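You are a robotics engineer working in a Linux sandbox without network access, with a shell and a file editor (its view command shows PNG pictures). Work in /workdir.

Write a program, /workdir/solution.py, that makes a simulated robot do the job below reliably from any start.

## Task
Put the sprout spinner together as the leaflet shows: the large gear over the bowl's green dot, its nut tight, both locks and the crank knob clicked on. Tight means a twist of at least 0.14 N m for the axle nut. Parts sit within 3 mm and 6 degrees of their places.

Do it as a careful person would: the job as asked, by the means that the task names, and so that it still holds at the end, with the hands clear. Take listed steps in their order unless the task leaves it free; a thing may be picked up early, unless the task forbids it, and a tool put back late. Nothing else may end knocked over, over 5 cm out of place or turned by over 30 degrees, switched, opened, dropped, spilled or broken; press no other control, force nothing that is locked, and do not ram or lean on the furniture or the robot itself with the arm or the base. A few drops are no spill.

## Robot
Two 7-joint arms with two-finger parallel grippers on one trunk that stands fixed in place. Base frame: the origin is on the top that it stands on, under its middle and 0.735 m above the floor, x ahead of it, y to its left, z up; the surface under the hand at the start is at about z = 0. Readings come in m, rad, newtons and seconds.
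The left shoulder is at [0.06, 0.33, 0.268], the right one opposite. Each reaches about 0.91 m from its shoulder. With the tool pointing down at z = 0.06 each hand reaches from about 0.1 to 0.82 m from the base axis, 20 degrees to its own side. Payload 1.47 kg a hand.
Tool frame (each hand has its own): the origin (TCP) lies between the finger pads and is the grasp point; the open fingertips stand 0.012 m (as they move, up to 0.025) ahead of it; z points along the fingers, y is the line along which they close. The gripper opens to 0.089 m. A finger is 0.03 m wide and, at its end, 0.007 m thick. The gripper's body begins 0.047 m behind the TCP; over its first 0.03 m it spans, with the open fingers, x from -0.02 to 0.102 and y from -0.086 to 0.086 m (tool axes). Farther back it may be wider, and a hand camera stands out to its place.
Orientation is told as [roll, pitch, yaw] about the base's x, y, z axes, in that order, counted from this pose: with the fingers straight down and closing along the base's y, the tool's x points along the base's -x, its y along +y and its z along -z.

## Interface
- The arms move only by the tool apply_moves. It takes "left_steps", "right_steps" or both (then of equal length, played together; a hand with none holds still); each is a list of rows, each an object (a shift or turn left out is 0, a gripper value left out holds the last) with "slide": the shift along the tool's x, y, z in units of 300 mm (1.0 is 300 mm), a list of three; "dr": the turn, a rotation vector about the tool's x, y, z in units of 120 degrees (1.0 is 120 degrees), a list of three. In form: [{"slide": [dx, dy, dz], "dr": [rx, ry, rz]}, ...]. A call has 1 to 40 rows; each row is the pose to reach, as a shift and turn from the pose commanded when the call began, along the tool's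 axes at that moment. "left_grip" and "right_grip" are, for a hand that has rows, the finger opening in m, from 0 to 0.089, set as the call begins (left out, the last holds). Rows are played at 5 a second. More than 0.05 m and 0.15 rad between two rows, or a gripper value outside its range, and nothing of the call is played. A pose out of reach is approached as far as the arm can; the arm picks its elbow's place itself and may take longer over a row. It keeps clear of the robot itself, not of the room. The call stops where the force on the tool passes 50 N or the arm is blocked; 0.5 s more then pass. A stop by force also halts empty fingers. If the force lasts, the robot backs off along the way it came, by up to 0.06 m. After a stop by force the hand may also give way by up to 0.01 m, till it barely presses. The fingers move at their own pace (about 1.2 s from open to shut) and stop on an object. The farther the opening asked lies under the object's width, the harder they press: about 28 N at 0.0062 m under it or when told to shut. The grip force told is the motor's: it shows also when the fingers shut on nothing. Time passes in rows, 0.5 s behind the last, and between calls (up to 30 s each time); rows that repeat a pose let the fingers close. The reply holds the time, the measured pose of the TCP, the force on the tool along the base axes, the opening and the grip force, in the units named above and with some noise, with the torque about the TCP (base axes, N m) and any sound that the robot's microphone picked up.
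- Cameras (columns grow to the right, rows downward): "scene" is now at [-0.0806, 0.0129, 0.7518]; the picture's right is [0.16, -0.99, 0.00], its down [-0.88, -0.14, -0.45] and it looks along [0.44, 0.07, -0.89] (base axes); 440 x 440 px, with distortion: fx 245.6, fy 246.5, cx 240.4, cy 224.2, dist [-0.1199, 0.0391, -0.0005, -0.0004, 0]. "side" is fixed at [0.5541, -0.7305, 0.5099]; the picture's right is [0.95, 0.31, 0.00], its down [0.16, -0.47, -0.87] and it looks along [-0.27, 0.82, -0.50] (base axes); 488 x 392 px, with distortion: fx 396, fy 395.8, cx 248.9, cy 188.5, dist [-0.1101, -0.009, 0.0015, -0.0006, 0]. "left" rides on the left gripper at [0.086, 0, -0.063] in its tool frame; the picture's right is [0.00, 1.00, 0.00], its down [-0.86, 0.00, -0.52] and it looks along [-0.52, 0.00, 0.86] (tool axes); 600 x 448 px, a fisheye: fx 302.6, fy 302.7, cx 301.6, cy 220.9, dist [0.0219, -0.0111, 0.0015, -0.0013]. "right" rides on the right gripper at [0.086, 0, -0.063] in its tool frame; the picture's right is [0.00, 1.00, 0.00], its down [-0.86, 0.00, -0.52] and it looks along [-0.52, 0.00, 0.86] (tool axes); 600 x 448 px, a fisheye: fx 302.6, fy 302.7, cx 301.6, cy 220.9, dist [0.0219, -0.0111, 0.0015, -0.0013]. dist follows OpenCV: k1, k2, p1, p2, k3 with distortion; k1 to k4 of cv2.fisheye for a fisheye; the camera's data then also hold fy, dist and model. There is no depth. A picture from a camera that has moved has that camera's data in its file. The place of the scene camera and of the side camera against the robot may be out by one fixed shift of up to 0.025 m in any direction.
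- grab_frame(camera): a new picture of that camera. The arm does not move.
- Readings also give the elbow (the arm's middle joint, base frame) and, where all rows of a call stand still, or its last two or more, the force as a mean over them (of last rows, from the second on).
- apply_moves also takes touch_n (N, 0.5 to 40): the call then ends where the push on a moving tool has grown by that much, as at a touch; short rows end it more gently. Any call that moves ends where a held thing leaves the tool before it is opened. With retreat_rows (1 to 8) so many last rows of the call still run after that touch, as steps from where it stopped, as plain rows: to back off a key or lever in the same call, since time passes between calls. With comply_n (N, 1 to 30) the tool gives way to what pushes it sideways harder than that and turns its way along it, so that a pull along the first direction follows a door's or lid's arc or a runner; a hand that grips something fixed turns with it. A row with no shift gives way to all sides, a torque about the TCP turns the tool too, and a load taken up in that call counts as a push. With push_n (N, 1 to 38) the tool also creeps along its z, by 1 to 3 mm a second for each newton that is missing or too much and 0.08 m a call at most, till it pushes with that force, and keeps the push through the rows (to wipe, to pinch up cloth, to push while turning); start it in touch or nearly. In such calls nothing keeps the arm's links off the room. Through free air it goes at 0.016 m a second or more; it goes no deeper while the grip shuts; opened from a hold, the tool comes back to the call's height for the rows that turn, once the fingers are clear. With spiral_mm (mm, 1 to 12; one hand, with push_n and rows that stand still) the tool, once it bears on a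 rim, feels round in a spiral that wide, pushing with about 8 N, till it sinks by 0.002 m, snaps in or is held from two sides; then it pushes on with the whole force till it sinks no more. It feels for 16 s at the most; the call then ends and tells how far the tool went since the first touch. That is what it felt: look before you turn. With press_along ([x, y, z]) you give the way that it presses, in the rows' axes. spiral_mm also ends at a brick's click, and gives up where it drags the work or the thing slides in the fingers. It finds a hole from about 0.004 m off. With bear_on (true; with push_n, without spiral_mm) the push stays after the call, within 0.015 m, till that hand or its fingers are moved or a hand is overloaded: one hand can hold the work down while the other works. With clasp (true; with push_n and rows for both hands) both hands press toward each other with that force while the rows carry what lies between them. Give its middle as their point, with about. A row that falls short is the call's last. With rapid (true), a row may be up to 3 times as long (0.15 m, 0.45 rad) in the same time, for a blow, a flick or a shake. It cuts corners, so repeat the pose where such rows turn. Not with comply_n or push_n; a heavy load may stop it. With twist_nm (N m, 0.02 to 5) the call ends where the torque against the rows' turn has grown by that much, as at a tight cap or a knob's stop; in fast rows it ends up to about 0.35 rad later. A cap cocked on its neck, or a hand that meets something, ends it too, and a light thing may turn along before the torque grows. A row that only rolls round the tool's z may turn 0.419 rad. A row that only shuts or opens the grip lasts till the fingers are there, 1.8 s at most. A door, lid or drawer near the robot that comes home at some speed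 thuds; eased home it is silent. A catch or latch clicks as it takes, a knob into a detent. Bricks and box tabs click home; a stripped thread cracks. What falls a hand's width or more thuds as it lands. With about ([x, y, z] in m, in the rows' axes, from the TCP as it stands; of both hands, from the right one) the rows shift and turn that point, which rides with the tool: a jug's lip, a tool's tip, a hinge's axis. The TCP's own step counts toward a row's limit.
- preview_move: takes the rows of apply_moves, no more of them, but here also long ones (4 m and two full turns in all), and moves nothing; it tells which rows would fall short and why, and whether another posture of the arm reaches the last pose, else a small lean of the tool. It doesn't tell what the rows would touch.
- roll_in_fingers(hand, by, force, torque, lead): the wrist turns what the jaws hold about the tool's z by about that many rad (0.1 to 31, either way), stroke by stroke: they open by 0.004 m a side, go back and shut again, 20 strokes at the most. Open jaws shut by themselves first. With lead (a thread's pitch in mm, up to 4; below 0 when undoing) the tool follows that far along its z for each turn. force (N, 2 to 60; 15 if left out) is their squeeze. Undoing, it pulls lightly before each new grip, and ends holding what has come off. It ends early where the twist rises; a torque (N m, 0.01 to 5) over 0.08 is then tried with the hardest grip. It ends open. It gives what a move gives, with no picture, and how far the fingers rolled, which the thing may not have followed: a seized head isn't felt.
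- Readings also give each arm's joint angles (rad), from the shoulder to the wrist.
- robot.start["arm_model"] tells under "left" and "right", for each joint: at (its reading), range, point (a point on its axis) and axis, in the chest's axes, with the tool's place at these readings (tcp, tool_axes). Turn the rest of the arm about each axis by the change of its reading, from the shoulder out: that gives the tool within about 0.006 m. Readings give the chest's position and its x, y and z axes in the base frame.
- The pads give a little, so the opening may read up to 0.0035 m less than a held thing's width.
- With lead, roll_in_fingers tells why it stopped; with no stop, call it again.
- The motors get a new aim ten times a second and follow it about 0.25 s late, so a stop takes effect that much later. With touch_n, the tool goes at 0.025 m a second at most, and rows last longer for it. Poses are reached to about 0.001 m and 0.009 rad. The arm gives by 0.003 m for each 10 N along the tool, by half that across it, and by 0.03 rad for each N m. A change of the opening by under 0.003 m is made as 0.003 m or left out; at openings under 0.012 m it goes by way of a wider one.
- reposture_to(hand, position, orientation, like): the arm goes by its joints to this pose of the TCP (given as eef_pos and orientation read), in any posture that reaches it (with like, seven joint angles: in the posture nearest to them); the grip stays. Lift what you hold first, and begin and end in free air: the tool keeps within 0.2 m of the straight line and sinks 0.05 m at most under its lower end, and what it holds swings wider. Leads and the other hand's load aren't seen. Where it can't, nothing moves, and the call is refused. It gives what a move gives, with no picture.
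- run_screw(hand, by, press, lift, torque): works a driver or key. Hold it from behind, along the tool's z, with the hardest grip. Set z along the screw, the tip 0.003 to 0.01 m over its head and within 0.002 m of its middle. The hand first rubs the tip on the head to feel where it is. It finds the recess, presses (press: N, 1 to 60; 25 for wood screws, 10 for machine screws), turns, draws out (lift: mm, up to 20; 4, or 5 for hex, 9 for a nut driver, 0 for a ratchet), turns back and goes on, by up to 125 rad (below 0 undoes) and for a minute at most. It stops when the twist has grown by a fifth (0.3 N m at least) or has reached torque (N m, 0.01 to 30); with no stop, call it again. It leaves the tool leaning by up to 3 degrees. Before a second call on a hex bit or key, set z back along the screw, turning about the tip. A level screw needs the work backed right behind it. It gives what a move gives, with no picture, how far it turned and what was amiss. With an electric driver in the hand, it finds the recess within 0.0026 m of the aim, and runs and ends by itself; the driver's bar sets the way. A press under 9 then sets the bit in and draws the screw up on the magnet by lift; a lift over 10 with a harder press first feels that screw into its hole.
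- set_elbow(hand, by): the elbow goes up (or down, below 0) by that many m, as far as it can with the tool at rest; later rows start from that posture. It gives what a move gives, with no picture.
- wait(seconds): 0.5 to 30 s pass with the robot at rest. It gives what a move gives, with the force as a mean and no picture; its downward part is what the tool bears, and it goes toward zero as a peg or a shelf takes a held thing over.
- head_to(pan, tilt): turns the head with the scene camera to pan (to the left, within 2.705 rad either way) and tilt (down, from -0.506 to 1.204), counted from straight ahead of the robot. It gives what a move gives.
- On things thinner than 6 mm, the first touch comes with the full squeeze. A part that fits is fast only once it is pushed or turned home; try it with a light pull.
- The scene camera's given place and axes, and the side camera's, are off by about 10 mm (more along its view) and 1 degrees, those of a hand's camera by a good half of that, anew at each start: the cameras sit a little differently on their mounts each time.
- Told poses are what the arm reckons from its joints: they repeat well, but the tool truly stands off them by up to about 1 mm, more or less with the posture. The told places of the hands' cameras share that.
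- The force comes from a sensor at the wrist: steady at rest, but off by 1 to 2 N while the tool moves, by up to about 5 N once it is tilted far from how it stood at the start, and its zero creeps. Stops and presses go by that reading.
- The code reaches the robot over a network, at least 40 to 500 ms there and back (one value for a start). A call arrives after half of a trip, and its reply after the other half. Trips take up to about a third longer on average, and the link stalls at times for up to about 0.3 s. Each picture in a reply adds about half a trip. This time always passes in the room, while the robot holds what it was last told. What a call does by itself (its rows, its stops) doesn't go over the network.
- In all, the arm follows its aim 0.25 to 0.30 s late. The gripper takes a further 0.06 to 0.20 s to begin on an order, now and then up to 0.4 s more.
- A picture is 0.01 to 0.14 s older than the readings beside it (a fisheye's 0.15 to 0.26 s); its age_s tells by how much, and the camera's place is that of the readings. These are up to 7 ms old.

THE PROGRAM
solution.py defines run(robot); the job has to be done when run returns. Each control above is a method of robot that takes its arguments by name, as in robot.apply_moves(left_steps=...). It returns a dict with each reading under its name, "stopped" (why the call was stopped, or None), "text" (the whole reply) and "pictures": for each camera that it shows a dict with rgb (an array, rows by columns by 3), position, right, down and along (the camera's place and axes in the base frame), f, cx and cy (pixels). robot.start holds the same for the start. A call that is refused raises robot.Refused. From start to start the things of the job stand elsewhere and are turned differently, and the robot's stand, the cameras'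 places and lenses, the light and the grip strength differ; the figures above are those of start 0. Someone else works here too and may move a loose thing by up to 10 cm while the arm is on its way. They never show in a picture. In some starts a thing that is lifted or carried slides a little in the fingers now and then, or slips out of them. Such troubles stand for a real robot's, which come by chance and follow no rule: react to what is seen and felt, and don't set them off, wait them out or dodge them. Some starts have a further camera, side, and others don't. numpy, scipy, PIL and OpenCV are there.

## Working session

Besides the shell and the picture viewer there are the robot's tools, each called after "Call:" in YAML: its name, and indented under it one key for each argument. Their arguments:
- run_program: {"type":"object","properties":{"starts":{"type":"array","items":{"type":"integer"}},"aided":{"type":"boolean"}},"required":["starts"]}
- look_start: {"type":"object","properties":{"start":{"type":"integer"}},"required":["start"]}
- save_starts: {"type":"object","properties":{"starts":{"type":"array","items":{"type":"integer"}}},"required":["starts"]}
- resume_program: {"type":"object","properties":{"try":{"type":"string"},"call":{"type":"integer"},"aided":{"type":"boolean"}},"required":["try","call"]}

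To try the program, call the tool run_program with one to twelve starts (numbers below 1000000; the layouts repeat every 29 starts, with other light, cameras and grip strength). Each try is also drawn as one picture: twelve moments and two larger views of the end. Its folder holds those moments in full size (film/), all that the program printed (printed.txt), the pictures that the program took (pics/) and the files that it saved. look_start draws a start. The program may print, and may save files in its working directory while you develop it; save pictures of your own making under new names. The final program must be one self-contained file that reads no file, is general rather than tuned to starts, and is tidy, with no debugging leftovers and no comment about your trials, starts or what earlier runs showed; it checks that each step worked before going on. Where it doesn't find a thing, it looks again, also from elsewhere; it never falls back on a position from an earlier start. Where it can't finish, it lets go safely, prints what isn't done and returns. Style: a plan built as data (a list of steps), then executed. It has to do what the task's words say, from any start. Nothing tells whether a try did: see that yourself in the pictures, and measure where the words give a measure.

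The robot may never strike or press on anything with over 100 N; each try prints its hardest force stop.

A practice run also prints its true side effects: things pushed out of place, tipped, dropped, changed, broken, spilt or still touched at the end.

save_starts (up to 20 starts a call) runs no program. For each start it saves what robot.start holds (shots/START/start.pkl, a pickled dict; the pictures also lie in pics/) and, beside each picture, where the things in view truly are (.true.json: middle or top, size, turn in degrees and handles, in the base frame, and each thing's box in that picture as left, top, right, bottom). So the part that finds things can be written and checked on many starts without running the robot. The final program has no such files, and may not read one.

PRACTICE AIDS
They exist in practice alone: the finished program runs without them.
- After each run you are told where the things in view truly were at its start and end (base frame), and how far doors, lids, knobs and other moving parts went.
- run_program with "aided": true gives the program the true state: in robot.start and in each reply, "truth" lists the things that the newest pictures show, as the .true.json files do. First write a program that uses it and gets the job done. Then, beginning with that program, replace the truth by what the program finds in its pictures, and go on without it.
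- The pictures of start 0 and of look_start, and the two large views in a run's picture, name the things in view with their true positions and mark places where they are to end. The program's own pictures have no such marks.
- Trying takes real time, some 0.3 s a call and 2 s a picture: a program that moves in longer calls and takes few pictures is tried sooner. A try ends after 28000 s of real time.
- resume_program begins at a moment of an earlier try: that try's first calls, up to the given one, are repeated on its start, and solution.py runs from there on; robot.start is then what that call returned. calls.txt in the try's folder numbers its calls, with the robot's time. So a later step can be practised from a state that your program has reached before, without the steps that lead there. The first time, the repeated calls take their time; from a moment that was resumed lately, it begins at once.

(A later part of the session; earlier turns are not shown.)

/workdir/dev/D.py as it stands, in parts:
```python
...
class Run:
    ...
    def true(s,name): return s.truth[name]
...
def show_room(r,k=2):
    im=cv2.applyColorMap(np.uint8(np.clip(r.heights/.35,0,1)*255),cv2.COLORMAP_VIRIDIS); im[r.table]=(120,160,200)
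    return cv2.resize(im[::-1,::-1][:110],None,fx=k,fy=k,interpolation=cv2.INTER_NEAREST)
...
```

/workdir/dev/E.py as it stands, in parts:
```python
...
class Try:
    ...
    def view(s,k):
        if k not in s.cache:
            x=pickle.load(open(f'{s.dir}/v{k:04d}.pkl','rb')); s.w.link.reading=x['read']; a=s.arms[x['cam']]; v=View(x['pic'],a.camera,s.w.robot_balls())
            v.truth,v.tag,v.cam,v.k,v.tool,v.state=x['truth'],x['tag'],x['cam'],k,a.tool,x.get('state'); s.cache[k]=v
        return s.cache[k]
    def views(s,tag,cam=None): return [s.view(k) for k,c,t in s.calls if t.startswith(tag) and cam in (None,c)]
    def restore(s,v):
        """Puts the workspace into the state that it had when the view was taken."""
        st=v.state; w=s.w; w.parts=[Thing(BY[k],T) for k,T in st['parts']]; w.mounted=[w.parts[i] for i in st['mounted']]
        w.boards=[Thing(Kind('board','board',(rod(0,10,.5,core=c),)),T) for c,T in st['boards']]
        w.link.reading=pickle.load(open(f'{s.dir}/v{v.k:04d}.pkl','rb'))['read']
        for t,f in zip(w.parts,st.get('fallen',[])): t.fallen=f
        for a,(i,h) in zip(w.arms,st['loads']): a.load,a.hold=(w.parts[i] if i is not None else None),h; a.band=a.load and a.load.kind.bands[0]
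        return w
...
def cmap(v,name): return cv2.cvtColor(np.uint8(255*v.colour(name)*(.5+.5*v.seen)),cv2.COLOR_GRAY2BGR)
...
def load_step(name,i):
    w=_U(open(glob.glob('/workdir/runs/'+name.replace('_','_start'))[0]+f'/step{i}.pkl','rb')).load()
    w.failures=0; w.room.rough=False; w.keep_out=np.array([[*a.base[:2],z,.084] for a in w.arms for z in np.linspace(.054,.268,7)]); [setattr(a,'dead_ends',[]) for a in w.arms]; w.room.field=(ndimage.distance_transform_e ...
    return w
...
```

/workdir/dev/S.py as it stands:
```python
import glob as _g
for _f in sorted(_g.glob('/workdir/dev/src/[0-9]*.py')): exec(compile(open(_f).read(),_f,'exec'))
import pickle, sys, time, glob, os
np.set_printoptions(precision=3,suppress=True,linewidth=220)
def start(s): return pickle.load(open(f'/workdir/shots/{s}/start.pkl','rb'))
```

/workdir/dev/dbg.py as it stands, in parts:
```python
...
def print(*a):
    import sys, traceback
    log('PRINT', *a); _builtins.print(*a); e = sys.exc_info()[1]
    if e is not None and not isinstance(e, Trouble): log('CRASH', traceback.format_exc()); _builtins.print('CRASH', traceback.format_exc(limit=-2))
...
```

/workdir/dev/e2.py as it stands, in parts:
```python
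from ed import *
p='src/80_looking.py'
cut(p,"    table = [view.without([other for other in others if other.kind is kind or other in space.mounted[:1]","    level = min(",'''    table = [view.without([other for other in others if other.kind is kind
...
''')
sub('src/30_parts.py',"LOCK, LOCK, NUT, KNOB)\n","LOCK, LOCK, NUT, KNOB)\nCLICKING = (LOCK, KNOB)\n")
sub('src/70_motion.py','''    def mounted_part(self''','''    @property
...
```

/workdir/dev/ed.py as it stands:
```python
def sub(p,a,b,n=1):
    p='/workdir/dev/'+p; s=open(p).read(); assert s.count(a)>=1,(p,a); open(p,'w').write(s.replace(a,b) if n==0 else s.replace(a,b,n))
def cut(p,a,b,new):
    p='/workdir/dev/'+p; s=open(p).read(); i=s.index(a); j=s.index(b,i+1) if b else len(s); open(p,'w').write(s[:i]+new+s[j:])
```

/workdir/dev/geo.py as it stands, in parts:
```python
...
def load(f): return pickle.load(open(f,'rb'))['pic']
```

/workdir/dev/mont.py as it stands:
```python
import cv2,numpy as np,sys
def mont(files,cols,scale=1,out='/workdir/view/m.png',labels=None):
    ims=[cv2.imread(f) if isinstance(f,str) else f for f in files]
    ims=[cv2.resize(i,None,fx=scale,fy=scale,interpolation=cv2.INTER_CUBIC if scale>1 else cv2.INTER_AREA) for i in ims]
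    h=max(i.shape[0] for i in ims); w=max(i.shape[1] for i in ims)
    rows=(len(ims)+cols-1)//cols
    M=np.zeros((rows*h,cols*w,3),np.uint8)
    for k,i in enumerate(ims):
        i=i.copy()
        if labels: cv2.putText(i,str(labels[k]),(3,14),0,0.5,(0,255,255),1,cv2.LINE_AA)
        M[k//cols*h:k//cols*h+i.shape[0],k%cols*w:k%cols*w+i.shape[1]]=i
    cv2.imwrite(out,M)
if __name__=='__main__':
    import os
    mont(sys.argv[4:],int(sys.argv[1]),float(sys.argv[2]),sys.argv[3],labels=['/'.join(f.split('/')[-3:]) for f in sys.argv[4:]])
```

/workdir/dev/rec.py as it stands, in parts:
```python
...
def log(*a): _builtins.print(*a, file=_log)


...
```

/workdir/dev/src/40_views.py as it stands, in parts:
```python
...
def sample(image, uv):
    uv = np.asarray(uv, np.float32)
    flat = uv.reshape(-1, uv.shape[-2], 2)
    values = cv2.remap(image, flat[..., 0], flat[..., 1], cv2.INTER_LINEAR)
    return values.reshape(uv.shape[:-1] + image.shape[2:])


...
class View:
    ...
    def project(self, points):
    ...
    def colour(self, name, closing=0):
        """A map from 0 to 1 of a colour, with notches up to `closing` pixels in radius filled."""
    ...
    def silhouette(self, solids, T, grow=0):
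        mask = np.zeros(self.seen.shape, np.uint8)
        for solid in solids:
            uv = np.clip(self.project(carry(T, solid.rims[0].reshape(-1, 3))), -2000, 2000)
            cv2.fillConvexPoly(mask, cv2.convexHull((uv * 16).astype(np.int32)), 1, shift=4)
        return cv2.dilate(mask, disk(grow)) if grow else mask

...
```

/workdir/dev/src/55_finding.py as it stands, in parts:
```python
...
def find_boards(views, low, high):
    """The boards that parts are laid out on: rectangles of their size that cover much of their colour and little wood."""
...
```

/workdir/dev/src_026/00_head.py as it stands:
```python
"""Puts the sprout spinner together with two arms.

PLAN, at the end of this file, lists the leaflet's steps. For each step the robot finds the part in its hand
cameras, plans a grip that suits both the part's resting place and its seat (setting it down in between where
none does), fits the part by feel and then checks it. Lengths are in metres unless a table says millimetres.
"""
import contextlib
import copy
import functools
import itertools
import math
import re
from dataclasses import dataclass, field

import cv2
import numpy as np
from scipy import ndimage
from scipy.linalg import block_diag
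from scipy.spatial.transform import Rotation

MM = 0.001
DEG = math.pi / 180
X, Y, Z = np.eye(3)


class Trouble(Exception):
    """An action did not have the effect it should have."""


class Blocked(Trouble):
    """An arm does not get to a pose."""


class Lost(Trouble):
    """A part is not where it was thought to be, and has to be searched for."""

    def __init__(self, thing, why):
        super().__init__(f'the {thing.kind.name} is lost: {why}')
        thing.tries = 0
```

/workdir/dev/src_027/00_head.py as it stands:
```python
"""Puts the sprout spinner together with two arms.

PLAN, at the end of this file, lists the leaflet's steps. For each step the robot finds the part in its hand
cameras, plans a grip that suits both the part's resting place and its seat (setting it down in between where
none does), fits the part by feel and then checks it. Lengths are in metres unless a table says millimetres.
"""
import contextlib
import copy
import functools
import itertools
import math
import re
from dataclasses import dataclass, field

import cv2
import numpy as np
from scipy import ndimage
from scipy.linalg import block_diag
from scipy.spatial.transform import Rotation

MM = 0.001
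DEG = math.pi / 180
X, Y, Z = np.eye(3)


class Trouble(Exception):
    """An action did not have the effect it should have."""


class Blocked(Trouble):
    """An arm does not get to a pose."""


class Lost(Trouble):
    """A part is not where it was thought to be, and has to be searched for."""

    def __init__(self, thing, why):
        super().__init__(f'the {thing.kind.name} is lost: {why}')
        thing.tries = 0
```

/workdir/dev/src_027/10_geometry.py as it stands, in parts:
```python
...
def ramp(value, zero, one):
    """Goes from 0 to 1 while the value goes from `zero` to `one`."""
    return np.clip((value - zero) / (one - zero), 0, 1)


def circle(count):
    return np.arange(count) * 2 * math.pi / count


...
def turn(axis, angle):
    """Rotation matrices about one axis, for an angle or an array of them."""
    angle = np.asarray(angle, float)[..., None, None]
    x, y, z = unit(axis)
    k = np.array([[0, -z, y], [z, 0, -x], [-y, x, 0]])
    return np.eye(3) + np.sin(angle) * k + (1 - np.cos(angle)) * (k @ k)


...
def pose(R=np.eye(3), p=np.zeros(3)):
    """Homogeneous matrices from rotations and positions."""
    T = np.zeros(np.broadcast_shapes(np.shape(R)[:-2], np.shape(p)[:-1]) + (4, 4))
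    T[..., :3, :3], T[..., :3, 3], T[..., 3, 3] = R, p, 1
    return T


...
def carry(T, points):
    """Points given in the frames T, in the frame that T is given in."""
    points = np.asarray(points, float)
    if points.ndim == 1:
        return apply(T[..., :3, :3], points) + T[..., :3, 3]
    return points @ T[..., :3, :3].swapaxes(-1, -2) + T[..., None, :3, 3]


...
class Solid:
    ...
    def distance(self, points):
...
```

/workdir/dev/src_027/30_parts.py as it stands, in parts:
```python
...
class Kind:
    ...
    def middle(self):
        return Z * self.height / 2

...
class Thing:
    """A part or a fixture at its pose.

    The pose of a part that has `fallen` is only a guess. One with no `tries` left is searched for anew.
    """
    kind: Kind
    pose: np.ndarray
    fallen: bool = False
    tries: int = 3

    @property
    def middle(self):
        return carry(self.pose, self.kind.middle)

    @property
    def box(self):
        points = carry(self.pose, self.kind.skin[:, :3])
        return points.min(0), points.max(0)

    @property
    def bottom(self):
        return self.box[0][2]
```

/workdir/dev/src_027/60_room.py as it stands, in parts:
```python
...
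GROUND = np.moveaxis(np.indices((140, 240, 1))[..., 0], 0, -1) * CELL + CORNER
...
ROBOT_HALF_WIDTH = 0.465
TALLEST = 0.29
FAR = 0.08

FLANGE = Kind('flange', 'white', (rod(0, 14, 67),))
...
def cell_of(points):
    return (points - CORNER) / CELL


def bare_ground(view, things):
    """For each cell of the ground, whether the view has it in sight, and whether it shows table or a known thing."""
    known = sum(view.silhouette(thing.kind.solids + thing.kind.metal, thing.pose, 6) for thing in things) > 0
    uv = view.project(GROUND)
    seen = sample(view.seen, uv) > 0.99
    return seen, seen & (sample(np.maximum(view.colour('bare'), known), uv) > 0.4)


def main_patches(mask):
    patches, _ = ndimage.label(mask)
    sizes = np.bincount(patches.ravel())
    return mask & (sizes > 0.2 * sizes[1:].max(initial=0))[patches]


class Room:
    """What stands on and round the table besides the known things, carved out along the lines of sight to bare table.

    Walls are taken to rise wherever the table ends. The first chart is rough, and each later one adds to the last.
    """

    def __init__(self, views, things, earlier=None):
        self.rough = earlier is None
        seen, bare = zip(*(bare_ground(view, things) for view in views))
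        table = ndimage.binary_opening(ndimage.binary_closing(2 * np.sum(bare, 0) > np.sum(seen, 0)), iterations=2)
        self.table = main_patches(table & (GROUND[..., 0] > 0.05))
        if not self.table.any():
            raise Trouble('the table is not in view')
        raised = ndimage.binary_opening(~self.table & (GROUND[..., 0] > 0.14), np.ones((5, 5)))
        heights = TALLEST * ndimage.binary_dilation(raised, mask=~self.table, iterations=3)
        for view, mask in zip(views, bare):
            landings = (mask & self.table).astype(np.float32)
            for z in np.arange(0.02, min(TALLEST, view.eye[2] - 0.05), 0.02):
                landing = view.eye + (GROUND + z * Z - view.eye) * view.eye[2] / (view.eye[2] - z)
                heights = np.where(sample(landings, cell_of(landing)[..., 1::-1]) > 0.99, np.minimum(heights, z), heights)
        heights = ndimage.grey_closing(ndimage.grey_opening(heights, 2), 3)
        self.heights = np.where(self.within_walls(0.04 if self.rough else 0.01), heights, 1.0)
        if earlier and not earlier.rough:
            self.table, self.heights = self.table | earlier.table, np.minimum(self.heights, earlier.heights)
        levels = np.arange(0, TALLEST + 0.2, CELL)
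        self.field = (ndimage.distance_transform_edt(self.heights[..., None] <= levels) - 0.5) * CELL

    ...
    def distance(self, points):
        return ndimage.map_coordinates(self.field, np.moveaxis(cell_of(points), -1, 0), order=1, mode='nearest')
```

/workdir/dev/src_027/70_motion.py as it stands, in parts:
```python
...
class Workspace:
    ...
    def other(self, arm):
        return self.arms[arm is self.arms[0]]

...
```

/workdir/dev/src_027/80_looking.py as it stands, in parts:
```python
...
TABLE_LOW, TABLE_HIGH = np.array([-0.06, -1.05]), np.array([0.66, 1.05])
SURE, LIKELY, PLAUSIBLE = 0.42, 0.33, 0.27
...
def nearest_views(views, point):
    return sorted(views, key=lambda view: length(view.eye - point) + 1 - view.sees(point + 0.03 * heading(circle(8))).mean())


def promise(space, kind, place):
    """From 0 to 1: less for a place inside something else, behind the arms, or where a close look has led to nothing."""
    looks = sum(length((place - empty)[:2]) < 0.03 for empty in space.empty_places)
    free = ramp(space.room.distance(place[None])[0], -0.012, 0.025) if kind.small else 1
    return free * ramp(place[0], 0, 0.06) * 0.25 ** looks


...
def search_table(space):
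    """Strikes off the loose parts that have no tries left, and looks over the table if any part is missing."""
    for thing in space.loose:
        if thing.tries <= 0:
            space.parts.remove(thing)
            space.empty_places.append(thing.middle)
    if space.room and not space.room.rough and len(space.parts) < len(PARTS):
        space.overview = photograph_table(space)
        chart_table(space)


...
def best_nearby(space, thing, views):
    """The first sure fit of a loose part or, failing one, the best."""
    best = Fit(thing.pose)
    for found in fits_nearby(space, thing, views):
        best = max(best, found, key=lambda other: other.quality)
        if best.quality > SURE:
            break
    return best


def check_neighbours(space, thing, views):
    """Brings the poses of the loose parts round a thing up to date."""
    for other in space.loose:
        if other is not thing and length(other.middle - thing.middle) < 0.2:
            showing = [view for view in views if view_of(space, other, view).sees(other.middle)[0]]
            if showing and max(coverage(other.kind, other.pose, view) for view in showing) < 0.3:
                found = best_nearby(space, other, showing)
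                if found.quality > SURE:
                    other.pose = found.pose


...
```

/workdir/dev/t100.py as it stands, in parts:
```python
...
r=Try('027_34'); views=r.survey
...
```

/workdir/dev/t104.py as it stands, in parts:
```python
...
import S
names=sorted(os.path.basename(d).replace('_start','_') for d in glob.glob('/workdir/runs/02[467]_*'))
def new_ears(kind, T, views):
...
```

View /workdir/view/m.png

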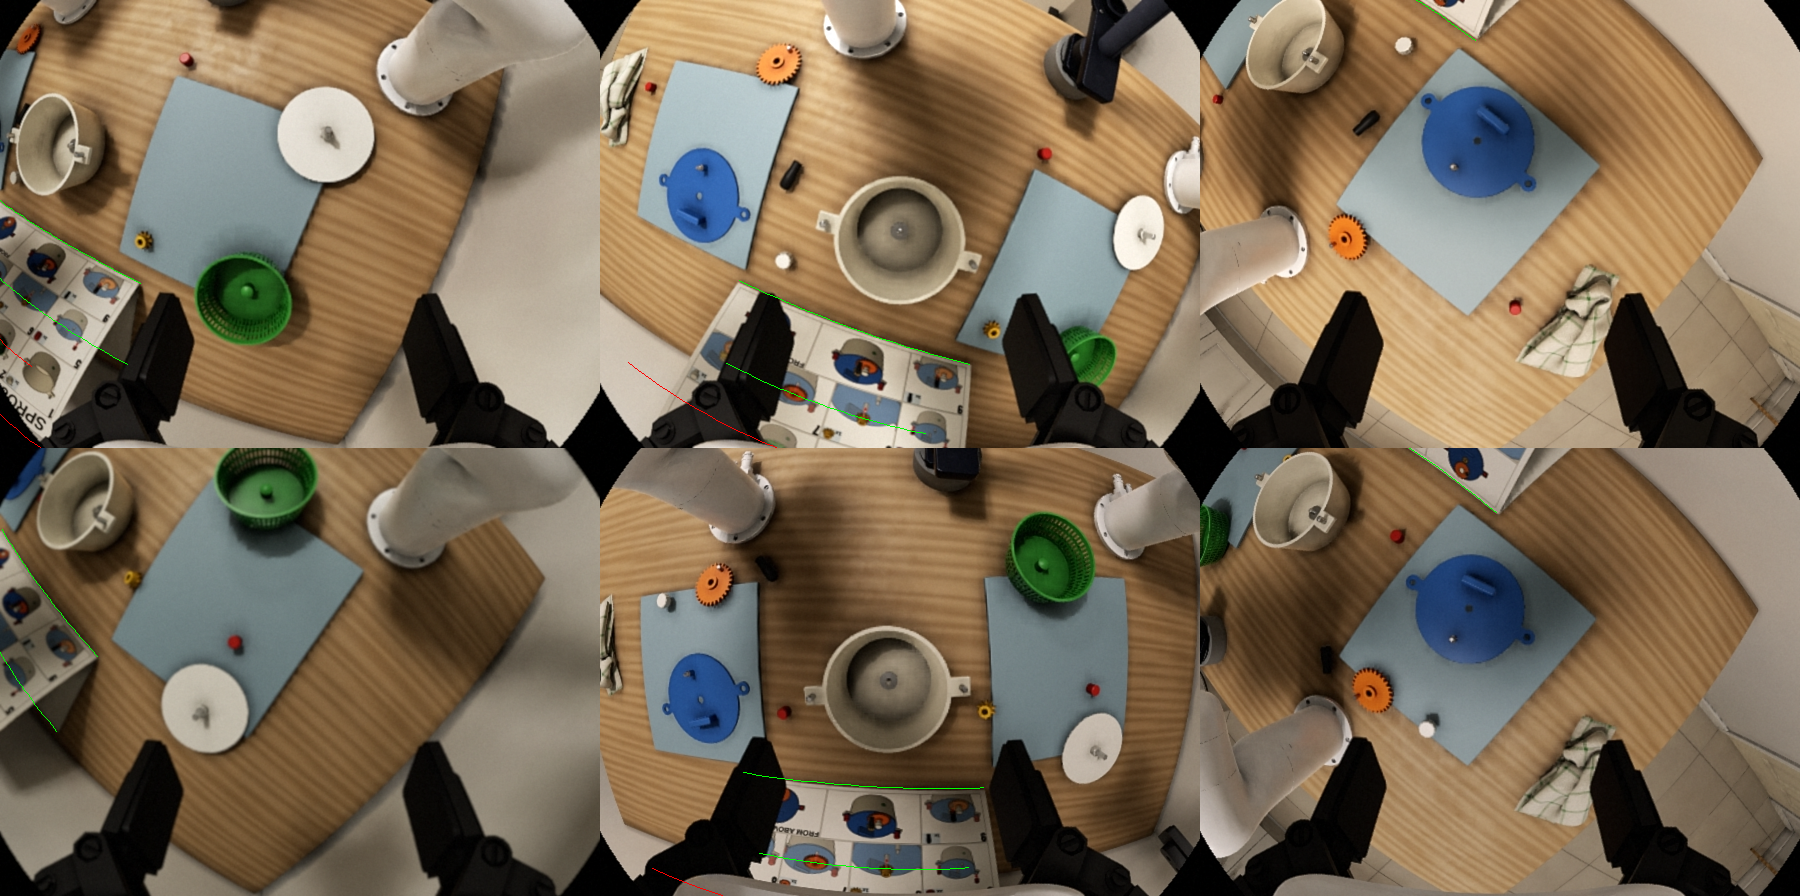

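```bash
cd /workdir/dev; cat > t107.py <<'EOF'
from E import *
for d in sorted(glob.glob('/workdir/runs/02[467]_*')):
    n=os.path.basename(d).replace('_start','_'); r=Try(n)
    t=[t for vv in r.survey for t in vv.truth if 'leaflet' in t['name']][0]
    T=pose(turn(Z,t['yaw']*DEG),[*t['centre'][:2],0])
    P=carry(T,np.array([[x,-.0965+s*.185,s*.265] for x in np.linspace(-.21,.21,22) for s in np.linspace(0,1,14)]))
    o=[]
    steps=sorted(int(os.path.basename(p)[4:-4]) for p in glob.glob(d+'/step*.pkl'))
    for i in (steps[0],steps[-1]):
        w=load_step(n,i); D=w.room.distance(P); o.append((round(1000*D.max()),P[D.argmax()].round(2).tolist(),int((D>.005).sum())))
    print(n,o[0],o[1] if o[1]!=o[0] else '', r.log.count('> photograph_table'))
EOF
python t107.py | cut -c1-200
```

```text
024_13 (55, [0.51, 0.08, 0.0], 57)  3
024_14 (11, [0.51, -0.36, 0.0], 3)  1
024_16 (21, [0.51, 0.11, 0.0], 19)  1
024_18 (13, [0.64, -0.32, 0.14], 10)  1
024_2 (18, [0.51, 0.32, 0.0], 8)  1
024_22 (31, [0.62, -0.42, 0.12], 14)  1
024_23 (35, [0.51, -0.06, 0.0], 35)  3
024_27 (28, [0.52, -0.24, 0.0], 52)  2
024_5 (18, [0.52, 0.03, 0.0], 28)  4
024_6 (28, [0.56, 0.2, 0.04], 29)  6
024_8 (11, [0.51, -0.43, 0.0], 20)  1
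024_9 (51, [0.53, -0.03, 0.0], 67)  2
026_15 (82, [0.51, 0.12, 0.0], 51)  1
026_20 (37, [0.61, -0.4, 0.12], 24)  1
026_21 (28, [0.62, -0.33, 0.12], 15) (32, [0.62, -0.33, 0.12], 26) 3
026_24 (48, [0.52, 0.23, 0.0], 17)  1
026_25 (50, [0.5, 0.5, 0.0], 25)  2
026_29 (26, [0.52, 0.22, 0.0], 14)  1
026_30 (37, [0.6, -0.31, 0.12], 26)  1
026_32 (249, [0.51, -0.09, 0.0], 247)  2
026_33 (14, [0.52, -0.32, 0.0], 10)  1
026_36 (44, [0.54, 0.13, 0.0], 41)  1
026_41 (46, [0.52, 0.49, 0.0], 32)  1Traceback (most recent call last):
  File "/workdir/dev/t107.py", line 9, in <module>
    for i in (steps[0],steps[-1]):
              ~~~~~^^^
IndexError: list index out of range
```

```bash
cd /workdir/dev; grep -n "def show_room" -A10 D.py; cat > t108.py <<'EOF'
from E import *
import sys
def face(r):
    t=[t for vv in r.survey for t in vv.truth if 'leaflet' in t['name']][0]
    T=pose(turn(Z,t['yaw']*DEG),[*t['centre'][:2],0])
    return carry(T,np.array([[x,-.0965+s*.185,s*.265] for x in np.linspace(-.21,.21,22) for s in np.linspace(0,1,14)]))
def known(r):
    w=load_step(r.name,3) if os.path.exists(r.dir+'/step3.pkl') else None
    return w.parts+find_boards(r.survey,TABLE_LOW,TABLE_HIGH)
if __name__=='__main__':
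  ims=[]
  for n in sys.argv[1:]:
    r=Try(n); P=face(r); room=Room(r.survey,[t for t in known(r) if not t.kind.small],Room(r.survey,[]))
    print(n,room.distance(P).max().round(3))
    im=show_room(room,3)
    for p in P[::3]:
        c=cell_of(p); cv2.circle(im,(int((239-c[1])*3),int((139-c[0])*3)),1,(0,0,255) if room.distance(p[None])[0]>.005 else (255,255,255),-1)
    v=nearest_views(r.survey,P[154])[0]
    ims+=[cv2.resize(im[:330,100:620],(600,448)),np.ascontiguousarray(v.rgb[...,::-1]),cmap(v,'bare')]
  mont(ims,3)
EOF
python t108.py 026_32 026_15 024_13 026_20
```

```text
26:def show_room(r,k=2):
27-    im=cv2.applyColorMap(np.uint8(np.clip(r.heights/.35,0,1)*255),cv2.COLORMAP_VIRIDIS); im[r.table]=(120,160,200)
28-    return cv2.resize(im[::-1,::-1][:110],None,fx=k,fy=k,interpolation=cv2.INTER_NEAREST)
29-def draw(v,kind,T,size=460,half=None,gam=.7,extra=None,edges=True):
30-    c=v.project(carry(T,kind.middle)); half=half or max(kind.extent*v.scale(carry(T,kind.middle))*1.25,20); k=size/2/half
31-    M=np.array([[k,0,size/2-k*c[0]],[0,k,size/2-k*c[1]]])
32-    im=cv2.warpAffine(v.rgb[:,:,::-1],M,(size,size),flags=cv2.INTER_CUBIC).astype(np.float32)
33-    im=np.ascontiguousarray((255*np.clip(im/max(np.percentile(im,99.5),1),0,1)**gam).astype(np.uint8))
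34-    e=Edges(kind,T,v,2)
35-    if len(e.points) and edges:
36-        e.search(2)
026_32 0.023
026_15 0.033
024_13 0.009
026_20 0.037
```

View /workdir/view/m.png

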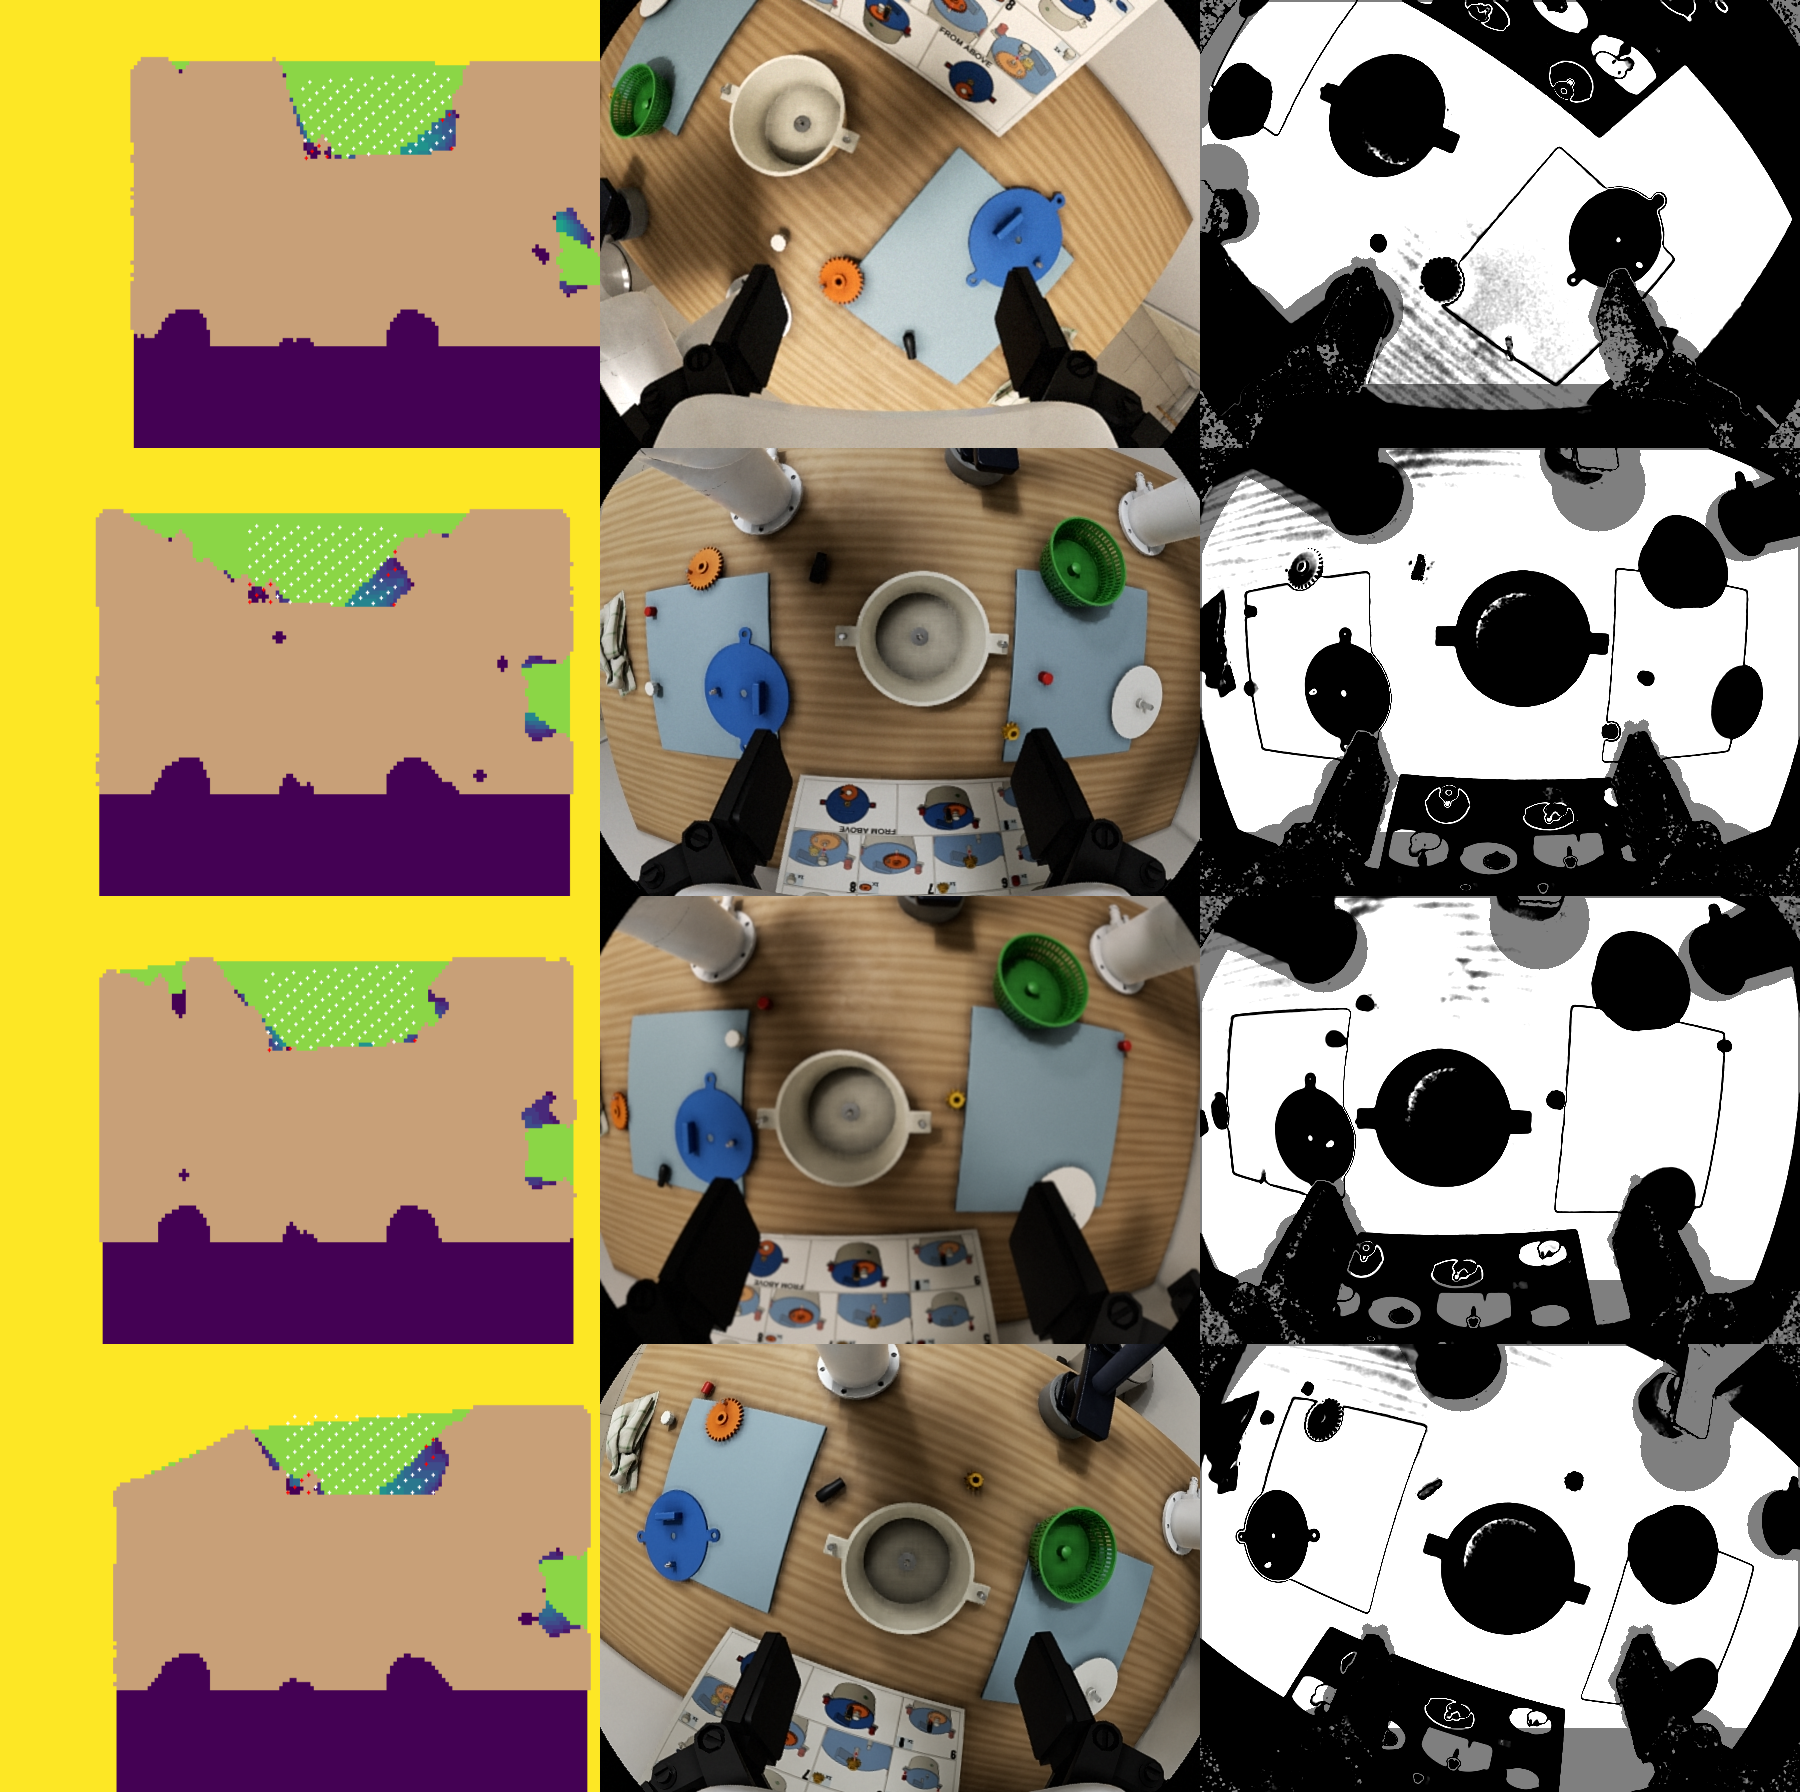

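```bash
cd /workdir/dev; cat > e1.py <<'EOF'
from ed import *
cut('src/60_room.py','def bare_ground','def main_patches','''def bare_ground(view, things):
    """For each cell of the ground, whether the view has it in sight, and whether it shows table or a known thing.

    Once the boards are known, their colour counts for nothing elsewhere.
    """
    known = sum(view.silhouette(thing.kind.solids + thing.kind.metal, thing.pose, 6) for thing in things) > 0
    bare, uv = view.colour('wood' if any(thing.kind is BOARD for thing in things) else 'bare'), view.project(GROUND)
    seen = sample(view.seen, uv) > 0.99
    return seen, seen & (sample(np.maximum(bare, known), uv) > 0.4)


''')
EOF
python e1.py; grep -n "def rims" -B1 -A14 src/10_geometry.py; cat > t109.py <<'EOF'
from t108 import *
for d in sorted(glob.glob('/workdir/runs/02[467]_*'))[int(sys.argv[1])::2]:
    n=os.path.basename(d).replace('_start','_'); r=Try(n)
    if not os.path.exists(d+'/step3.pkl'): continue
    P=face(r); K=known(r); room=Room(r.survey,[t for t in K if not t.kind.small],Room(r.survey,[]))
    D=room.distance(P); o=[(round(1000*D.max()),P[D.argmax()].round(2).tolist(),int((D>.005).sum()))]
    near=sorted((round(1000*room.distance(t.middle[None])[0]),t.kind.name) for t in K if t.kind is not BOARD)[:2]
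    G=GROUND[(GROUND[...,0]>.14)&(GROUND[...,0]<.49)&(abs(GROUND[...,1]-np.mean([t.middle[1] for t in K if t.kind is BOARD]))<.5)]
    allv=r.views('photograph_table')
    for i in range(5,len(allv)-2,5):
        vs=allv[i:i+5]; w=r.restore(vs[0]); B=[t for t in K if t.kind is BOARD]
        room=Room(vs,[t for t in w.parts if not t.kind.small]+B,room); D=room.distance(P); o.append(round(1000*D.max()))
    print(n,o,near,'phantom cells',(room.distance(G+.025*Z)<0).sum())
EOF
(OMP_NUM_THREADS=1 python t109.py 0 > /tmp/a0 & OMP_NUM_THREADS=1 python t109.py 1 >/tmp/a1; wait) 2>&1 | tail; sort /tmp/a0 /tmp/a1 | cut -c1-200
```

```text
153-    @functools.cached_property
154:    def rims(self):
155-        """Points round the lower and the upper edge, and the outward direction at each."""
156-        (a, b), radius = self.core, max(self.r)
157-        steps = math.ceil(2 + 1.5 * math.sqrt(radius))
158-        cores, outs = [], []
159-        for quarter, (start, end) in enumerate(zip([(a, -b), (a, b), (-a, b), (-a, -b)],
160-                                                   [(a, b), (-a, b), (-a, -b), (a, -b)])):
161-            straight = np.linspace(start, end, math.ceil(math.dist(start, end) / 4), endpoint=False)
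162-            cores += [*straight, *[end] * steps]
163-            outs += [quarter] * len(straight) + [quarter + i / steps for i in range(steps)]
164-        outs = heading(np.array(outs) * math.pi / 2)
165-        cores = np.c_[np.add(cores, self.at), np.zeros(len(outs))]
166-        return np.stack([(cores + r * outs + z * Z) * MM for z, r in zip(self.z, self.r)]), outs
167-
168-
024_13 [(9, [0.52, 0.02, 0.0], 5), 33, 33] [(70, 'large gear'), (141, 'drive disc')] phantom cells 0
024_14 [(11, [0.51, -0.36, 0.0], 3)] [(104, 'small gear'), (140, 'nut')] phantom cells 0
024_16 [(21, [0.51, 0.11, 0.0], 10)] [(54, 'nut'), (112, 'lock')] phantom cells 0
024_18 [(13, [0.64, -0.32, 0.14], 7)] [(76, 'knob'), (104, 'lock')] phantom cells 0
024_2 [(36, [0.51, 0.28, 0.0], 14)] [(49, 'nut'), (51, 'small gear')] phantom cells 0
024_22 [(42, [0.65, -0.42, 0.16], 19)] [(53, 'knob'), (134, 'lid')] phantom cells 8
024_23 [(27, [0.51, -0.06, 0.0], 18), 27, 27] [(43, 'lock'), (50, 'nut')] phantom cells 0
024_27 [(16, [0.61, -0.35, 0.14], 10), 16] [(122, 'lock'), (140, 'small gear')] phantom cells 0
024_5 [(23, [0.52, -0.01, 0.0], 10), 23, 23, 23] [(57, 'lock'), (73, 'nut')] phantom cells 0
024_6 [(13, [0.71, -0.22, 0.26], 10), 13, 13, 13, 13, 13] [(7, 'nut'), (154, 'drive disc')] phantom cells 0
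024_8 [(10, [0.52, -0.01, 0.0], 3)] [(168, 'lid'), (178, 'lock')] phantom cells 0
024_9 [(18, [0.53, -0.05, 0.0], 13), 18] [(96, 'drive disc'), (100, 'lock')] phantom cells 0
026_15 [(33, [0.59, -0.28, 0.12], 30)] [(84, 'nut'), (90, 'small gear')] phantom cells 0
026_20 [(37, [0.61, -0.4, 0.12], 24)] [(54, 'nut'), (127, 'lock')] phantom cells 0
026_21 [(25, [0.62, -0.33, 0.12], 13), 25, 25] [(80, 'lock'), (147, 'small gear')] phantom cells 0
026_24 [(48, [0.52, 0.23, 0.0], 16)] [(71, 'lock'), (103, 'lock')] phantom cells 0
026_25 [(45, [0.5, 0.5, 0.0], 14), 45] [(99, 'lock'), (110, 'lock')] phantom cells 0
026_29 [(16, [0.52, 0.22, 0.0], 12)] [(70, 'nut'), (145, 'lid')] phantom cells 0
026_30 [(33, [0.6, -0.31, 0.12], 25)] [(69, 'lock'), (103, 'lid')] phantom cells 0
026_32 [(23, [0.5, -0.03, 0.0], 17), 46] [(36, 'lock'), (159, 'lock')] phantom cells 0
026_33 [(14, [0.52, -0.32, 0.0], 10)] [(66, 'nut'), (90, 'small gear')] phantom cells 0
026_36 [(44, [0.54, 0.13, 0.0], 32)] [(101, 'nut'), (103, 'large gear')] phantom cells 0
026_41 [(41, [0.52, 0.51, 0.0], 22)] [(80, 'large gear'), (98, 'knob')] phantom cells 0
027_26 [(8, [0.51, 0.31, 0.0], 7)] [(56, 'nut'), (95, 'lock')] phantom cells 0
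027_28 [(44, [0.53, 0.3, 0.0], 18)] [(102, 'lock'), (129, 'nut')] phantom cells 0
027_34 [(26, [0.6, -0.4, 0.12], 10), 26, 26, 26, 26, 26, 26, 26, 26, 26, 26, 32] [(58, 'lock'), (73, 'nut')] phantom cells 0
027_38 [(35, [0.61, -0.43, 0.12], 12)] [(102, 'lock'), (124, 'knob')] phantom cells 0
027_39 [(21, [0.56, 0.02, 0.04], 12)] [(112, 'knob'), (141, 'drive disc')] phantom cells 0
027_47 [(27, [0.62, -0.32, 0.12], 25)] [(77, 'knob'), (103, 'lock')] phantom cells 0
027_48 [(13, [0.52, 0.42, 0.0], 10)] [(57, 'lock'), (106, 'lock')] phantom cells 0
027_51 [(9, [0.53, -0.42, 0.0], 1)] [(88, 'knob'), (139, 'lid')] phantom cells 0
027_54 [(12, [0.5, 0.46, 0.0], 7)] [(71, 'lock'), (109, 'lock')] phantom cells 0
027_56 [(48, [0.53, 0.06, 0.0], 25), 48] [(36, 'nut'), (121, 'lock')] phantom cells 0
027_6 [(20, [0.53, 0.16, 0.0], 9)] [(8, 'nut'), (162, 'drive disc')] phantom cells 0
027_70 [(43, [0.53, 0.53, 0.0], 16)] [(71, 'large gear'), (101, 'lock')] phantom cells 0
```

```bash
cd /workdir/dev; ls ../shots | wc -l; cat > t110.py <<'EOF'
import glob,json,numpy as np
R={}
for f in glob.glob('/workdir/shots/*/pics/*.true.json'):
    d=json.load(open(f)); d=d if isinstance(d,list) else d.get('things',d)
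    for t in d:
        c=t.get('centre') or t.get('middle') or t.get('top')
        if c: R.setdefault(t['name'],[]).append((c[0],c[1],(t.get('size') or [0,0,0]),f.split('/')[3]))
for k,x in R.items():
    a=np.array([r[:2] for r in x]); print(k,len({r[3] for r in x}),'x',a[:,0].min(),a[:,0].max(),'y',a[:,1].min(),a[:,1].max(),x[0][2])
EOF
python t110.py
```

```text
29
spinner bowl 29 x 0.272 0.348 y -0.228 0.311 [0.206, 0.158, 0.103]
spinner basket 29 x 0.147 0.451 y 0.002 0.527 [0.134, 0.134, 0.06]
drive disc 29 x 0.201 0.499 y 0.156 0.75 [0.134, 0.134, 0.046]
spinner lid 29 x 0.363 0.489 y -0.606 0.033 [0.206, 0.158, 0.029]
small gear 29 x 0.149 0.474 y -0.106 0.665 [0.029, 0.028, 0.019]
large gear 29 x 0.112 0.448 y -0.581 0.154 [0.074, 0.074, 0.021]
lid lock 29 x 0.136 0.504 y -0.712 0.552 [0.018, 0.018, 0.02]
axle nut 29 x 0.158 0.461 y -0.641 0.09 [0.025, 0.025, 0.026]
black crank knob 29 x 0.123 0.46 y -0.678 -0.011 [0.019, 0.019, 0.044]
spinner parts board 29 x 0.304 0.344 y -0.559 0.597 [0.27, 0.3, 0.01]
sprout spinner leaflet 29 x 0.601 0.633 y -0.232 0.314 [0.42, 0.193, 0.265]
napkin 2 x 0.282 0.282 y -0.794 -0.794 [0, 0, 0]
```

```bash
cd /workdir/dev; cat > e1.py <<'EOF'
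from ed import *
sub('src/60_room.py','''TALLEST = 0.29
''','''TALLEST = 0.29
OUTSKIRTS = 0.515
''')
sub('src/60_room.py','''    Walls are taken to rise wherever the table ends. The first chart is rough, and each later one adds to the last.
''','''    Nothing is carved off what stands on the far side, which may lean over as a leaflet does. Walls are taken to rise
    wherever the table ends. The first chart is rough, and each later one adds to the last.
''')
sub('src/60_room.py','''                heights = np.where(sample(landings, cell_of(landing)[..., 1::-1]) > 0.99, np.minimum(heights, z), heights)
''','''                clear = (sample(landings, cell_of(landing)[..., 1::-1]) > 0.99) & (GROUND[..., 0] < OUTSKIRTS)
                heights = np.where(clear, np.minimum(heights, z), heights)
''')
sub('src/60_room.py','''order=1, mode='nearest')
''','''order=1, mode='nearest')

    def admits(self, kind, place):
        """False where a part would be in or behind something on the far side, so that it can only be a picture of one."""
        return place[0] - kind.radius / 2 < OUTSKIRTS or self.distance(place[None])[0] > 0.01
''')
sub('src/80_looking.py','''    return free * ramp(place[0], 0, 0.06) * 0.25 ** looks''','''    return space.room.admits(kind, place) * free * ramp(place[0], 0, 0.06) * 0.25 ** looks''')
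sub('src/80_looking.py','''            space.empty_places.append(thing.middle)
''','''            space.empty_places += [thing.middle] * (not thing.certain)
''')
sub('src/80_looking.py','''        best = max(best, found, key=lambda other: other.quality)
        if best.quality > SURE:''','''        if found.quality > best.quality and space.room.admits(thing.kind, carry(found.pose, thing.kind.middle)):
            best = found
        if best.quality > SURE:''')
sub('src/80_looking.py','''            check_neighbours(space, thing, views)
''','''            thing.certain = found.quality > SURE
            check_neighbours(space, thing, views)
''')
sub('src/30_parts.py','''    The pose of a part that has `fallen` is only a guess. One with no `tries` left is searched for anew.
''','''    The pose of a part that has `fallen` is only a guess, and a close look has made sure of one that is `certain`. One with
    no `tries` left is searched for anew.
''')
sub('src/30_parts.py','''    tries: int = 3
''','''    certain: bool = False
    tries: int = 3
''')
sub('src/00_head.py','thing.tries = 0','thing.tries, thing.certain = 0, False')
EOF
python e1.py; (OMP_NUM_THREADS=1 python t109.py 0 > /tmp/a0 & OMP_NUM_THREADS=1 python t109.py 1 >/tmp/a1; wait) 2>&1 | tail; sort /tmp/a0 /tmp/a1 | cut -c1-200
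```

```text
024_13 [(9, [0.52, 0.02, 0.0], 5), 14, 14] [(70, 'large gear'), (141, 'drive disc')] phantom cells 0
024_14 [(11, [0.51, -0.36, 0.0], 3)] [(104, 'small gear'), (140, 'nut')] phantom cells 0
024_16 [(21, [0.51, 0.11, 0.0], 8)] [(54, 'nut'), (112, 'lock')] phantom cells 0
024_18 [(8, [0.52, 0.1, 0.0], 1)] [(76, 'knob'), (104, 'lock')] phantom cells 0
024_2 [(36, [0.51, 0.28, 0.0], 14)] [(49, 'nut'), (51, 'small gear')] phantom cells 0
024_22 [(21, [0.69, -0.42, 0.22], 6)] [(53, 'knob'), (134, 'lid')] phantom cells 8
024_23 [(27, [0.51, -0.06, 0.0], 16), 27, 27] [(43, 'lock'), (50, 'nut')] phantom cells 0
024_27 [(10, [0.51, -0.34, 0.0], 2), 10] [(122, 'lock'), (140, 'small gear')] phantom cells 0
024_5 [(23, [0.52, -0.01, 0.0], 9), 23, 23, 23] [(57, 'lock'), (73, 'nut')] phantom cells 0
024_6 [(12, [0.53, 0.16, 0.0], 9), 12, 12, 12, 12, 12] [(7, 'nut'), (154, 'drive disc')] phantom cells 0
024_8 [(10, [0.52, -0.01, 0.0], 3)] [(168, 'lid'), (178, 'lock')] phantom cells 0
024_9 [(18, [0.53, -0.05, 0.0], 10), 18] [(96, 'drive disc'), (100, 'lock')] phantom cells 0
026_15 [(27, [0.51, 0.14, 0.0], 17)] [(84, 'nut'), (90, 'small gear')] phantom cells 0
026_20 [(25, [0.53, -0.02, 0.0], 11)] [(54, 'nut'), (127, 'lock')] phantom cells 0
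026_21 [(9, [0.54, -0.33, 0.0], 3), 11, 11] [(80, 'lock'), (147, 'small gear')] phantom cells 0
026_24 [(48, [0.52, 0.23, 0.0], 14)] [(71, 'lock'), (103, 'lock')] phantom cells 0
026_25 [(45, [0.5, 0.5, 0.0], 14), 45] [(99, 'lock'), (110, 'lock')] phantom cells 0
026_29 [(16, [0.52, 0.22, 0.0], 11)] [(70, 'nut'), (145, 'lid')] phantom cells 0
026_30 [(23, [0.53, 0.05, 0.0], 12)] [(69, 'lock'), (102, 'lid')] phantom cells 0
026_32 [(23, [0.5, -0.03, 0.0], 10), 23] [(36, 'lock'), (159, 'lock')] phantom cells 0
026_33 [(14, [0.52, -0.32, 0.0], 10)] [(66, 'nut'), (90, 'small gear')] phantom cells 0
026_36 [(44, [0.54, 0.13, 0.0], 18)] [(101, 'nut'), (103, 'large gear')] phantom cells 0
026_41 [(41, [0.52, 0.51, 0.0], 20)] [(80, 'large gear'), (98, 'knob')] phantom cells 0
027_26 [(8, [0.51, 0.31, 0.0], 7)] [(56, 'nut'), (95, 'lock')] phantom cells 0
027_28 [(44, [0.53, 0.3, 0.0], 18)] [(102, 'lock'), (129, 'nut')] phantom cells 0
027_34 [(10, [0.52, -0.03, 0.0], 3), 11, 11, 11, 11, 12, 12, 12, 13, 18, 18, 32] [(58, 'lock'), (73, 'nut')] phantom cells 0
027_38 [(9, [0.53, -0.07, 0.0], 2)] [(102, 'lock'), (124, 'knob')] phantom cells 0
027_39 [(21, [0.54, 0.02, 0.0], 10)] [(112, 'knob'), (141, 'drive disc')] phantom cells 0
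027_47 [(25, [0.53, 0.06, 0.0], 15)] [(77, 'knob'), (103, 'lock')] phantom cells 0
027_48 [(13, [0.52, 0.42, 0.0], 8)] [(57, 'lock'), (106, 'lock')] phantom cells 0
027_51 [(9, [0.53, -0.42, 0.0], 1)] [(88, 'knob'), (139, 'lid')] phantom cells 0
027_54 [(12, [0.5, 0.46, 0.0], 3)] [(71, 'lock'), (109, 'lock')] phantom cells 0
027_56 [(48, [0.53, 0.06, 0.0], 21), 48] [(36, 'nut'), (121, 'lock')] phantom cells 0
027_6 [(20, [0.53, 0.16, 0.0], 9)] [(8, 'nut'), (162, 'drive disc')] phantom cells 0
027_70 [(43, [0.53, 0.53, 0.0], 16)] [(71, 'large gear'), (101, 'lock')] phantom cells 0
```

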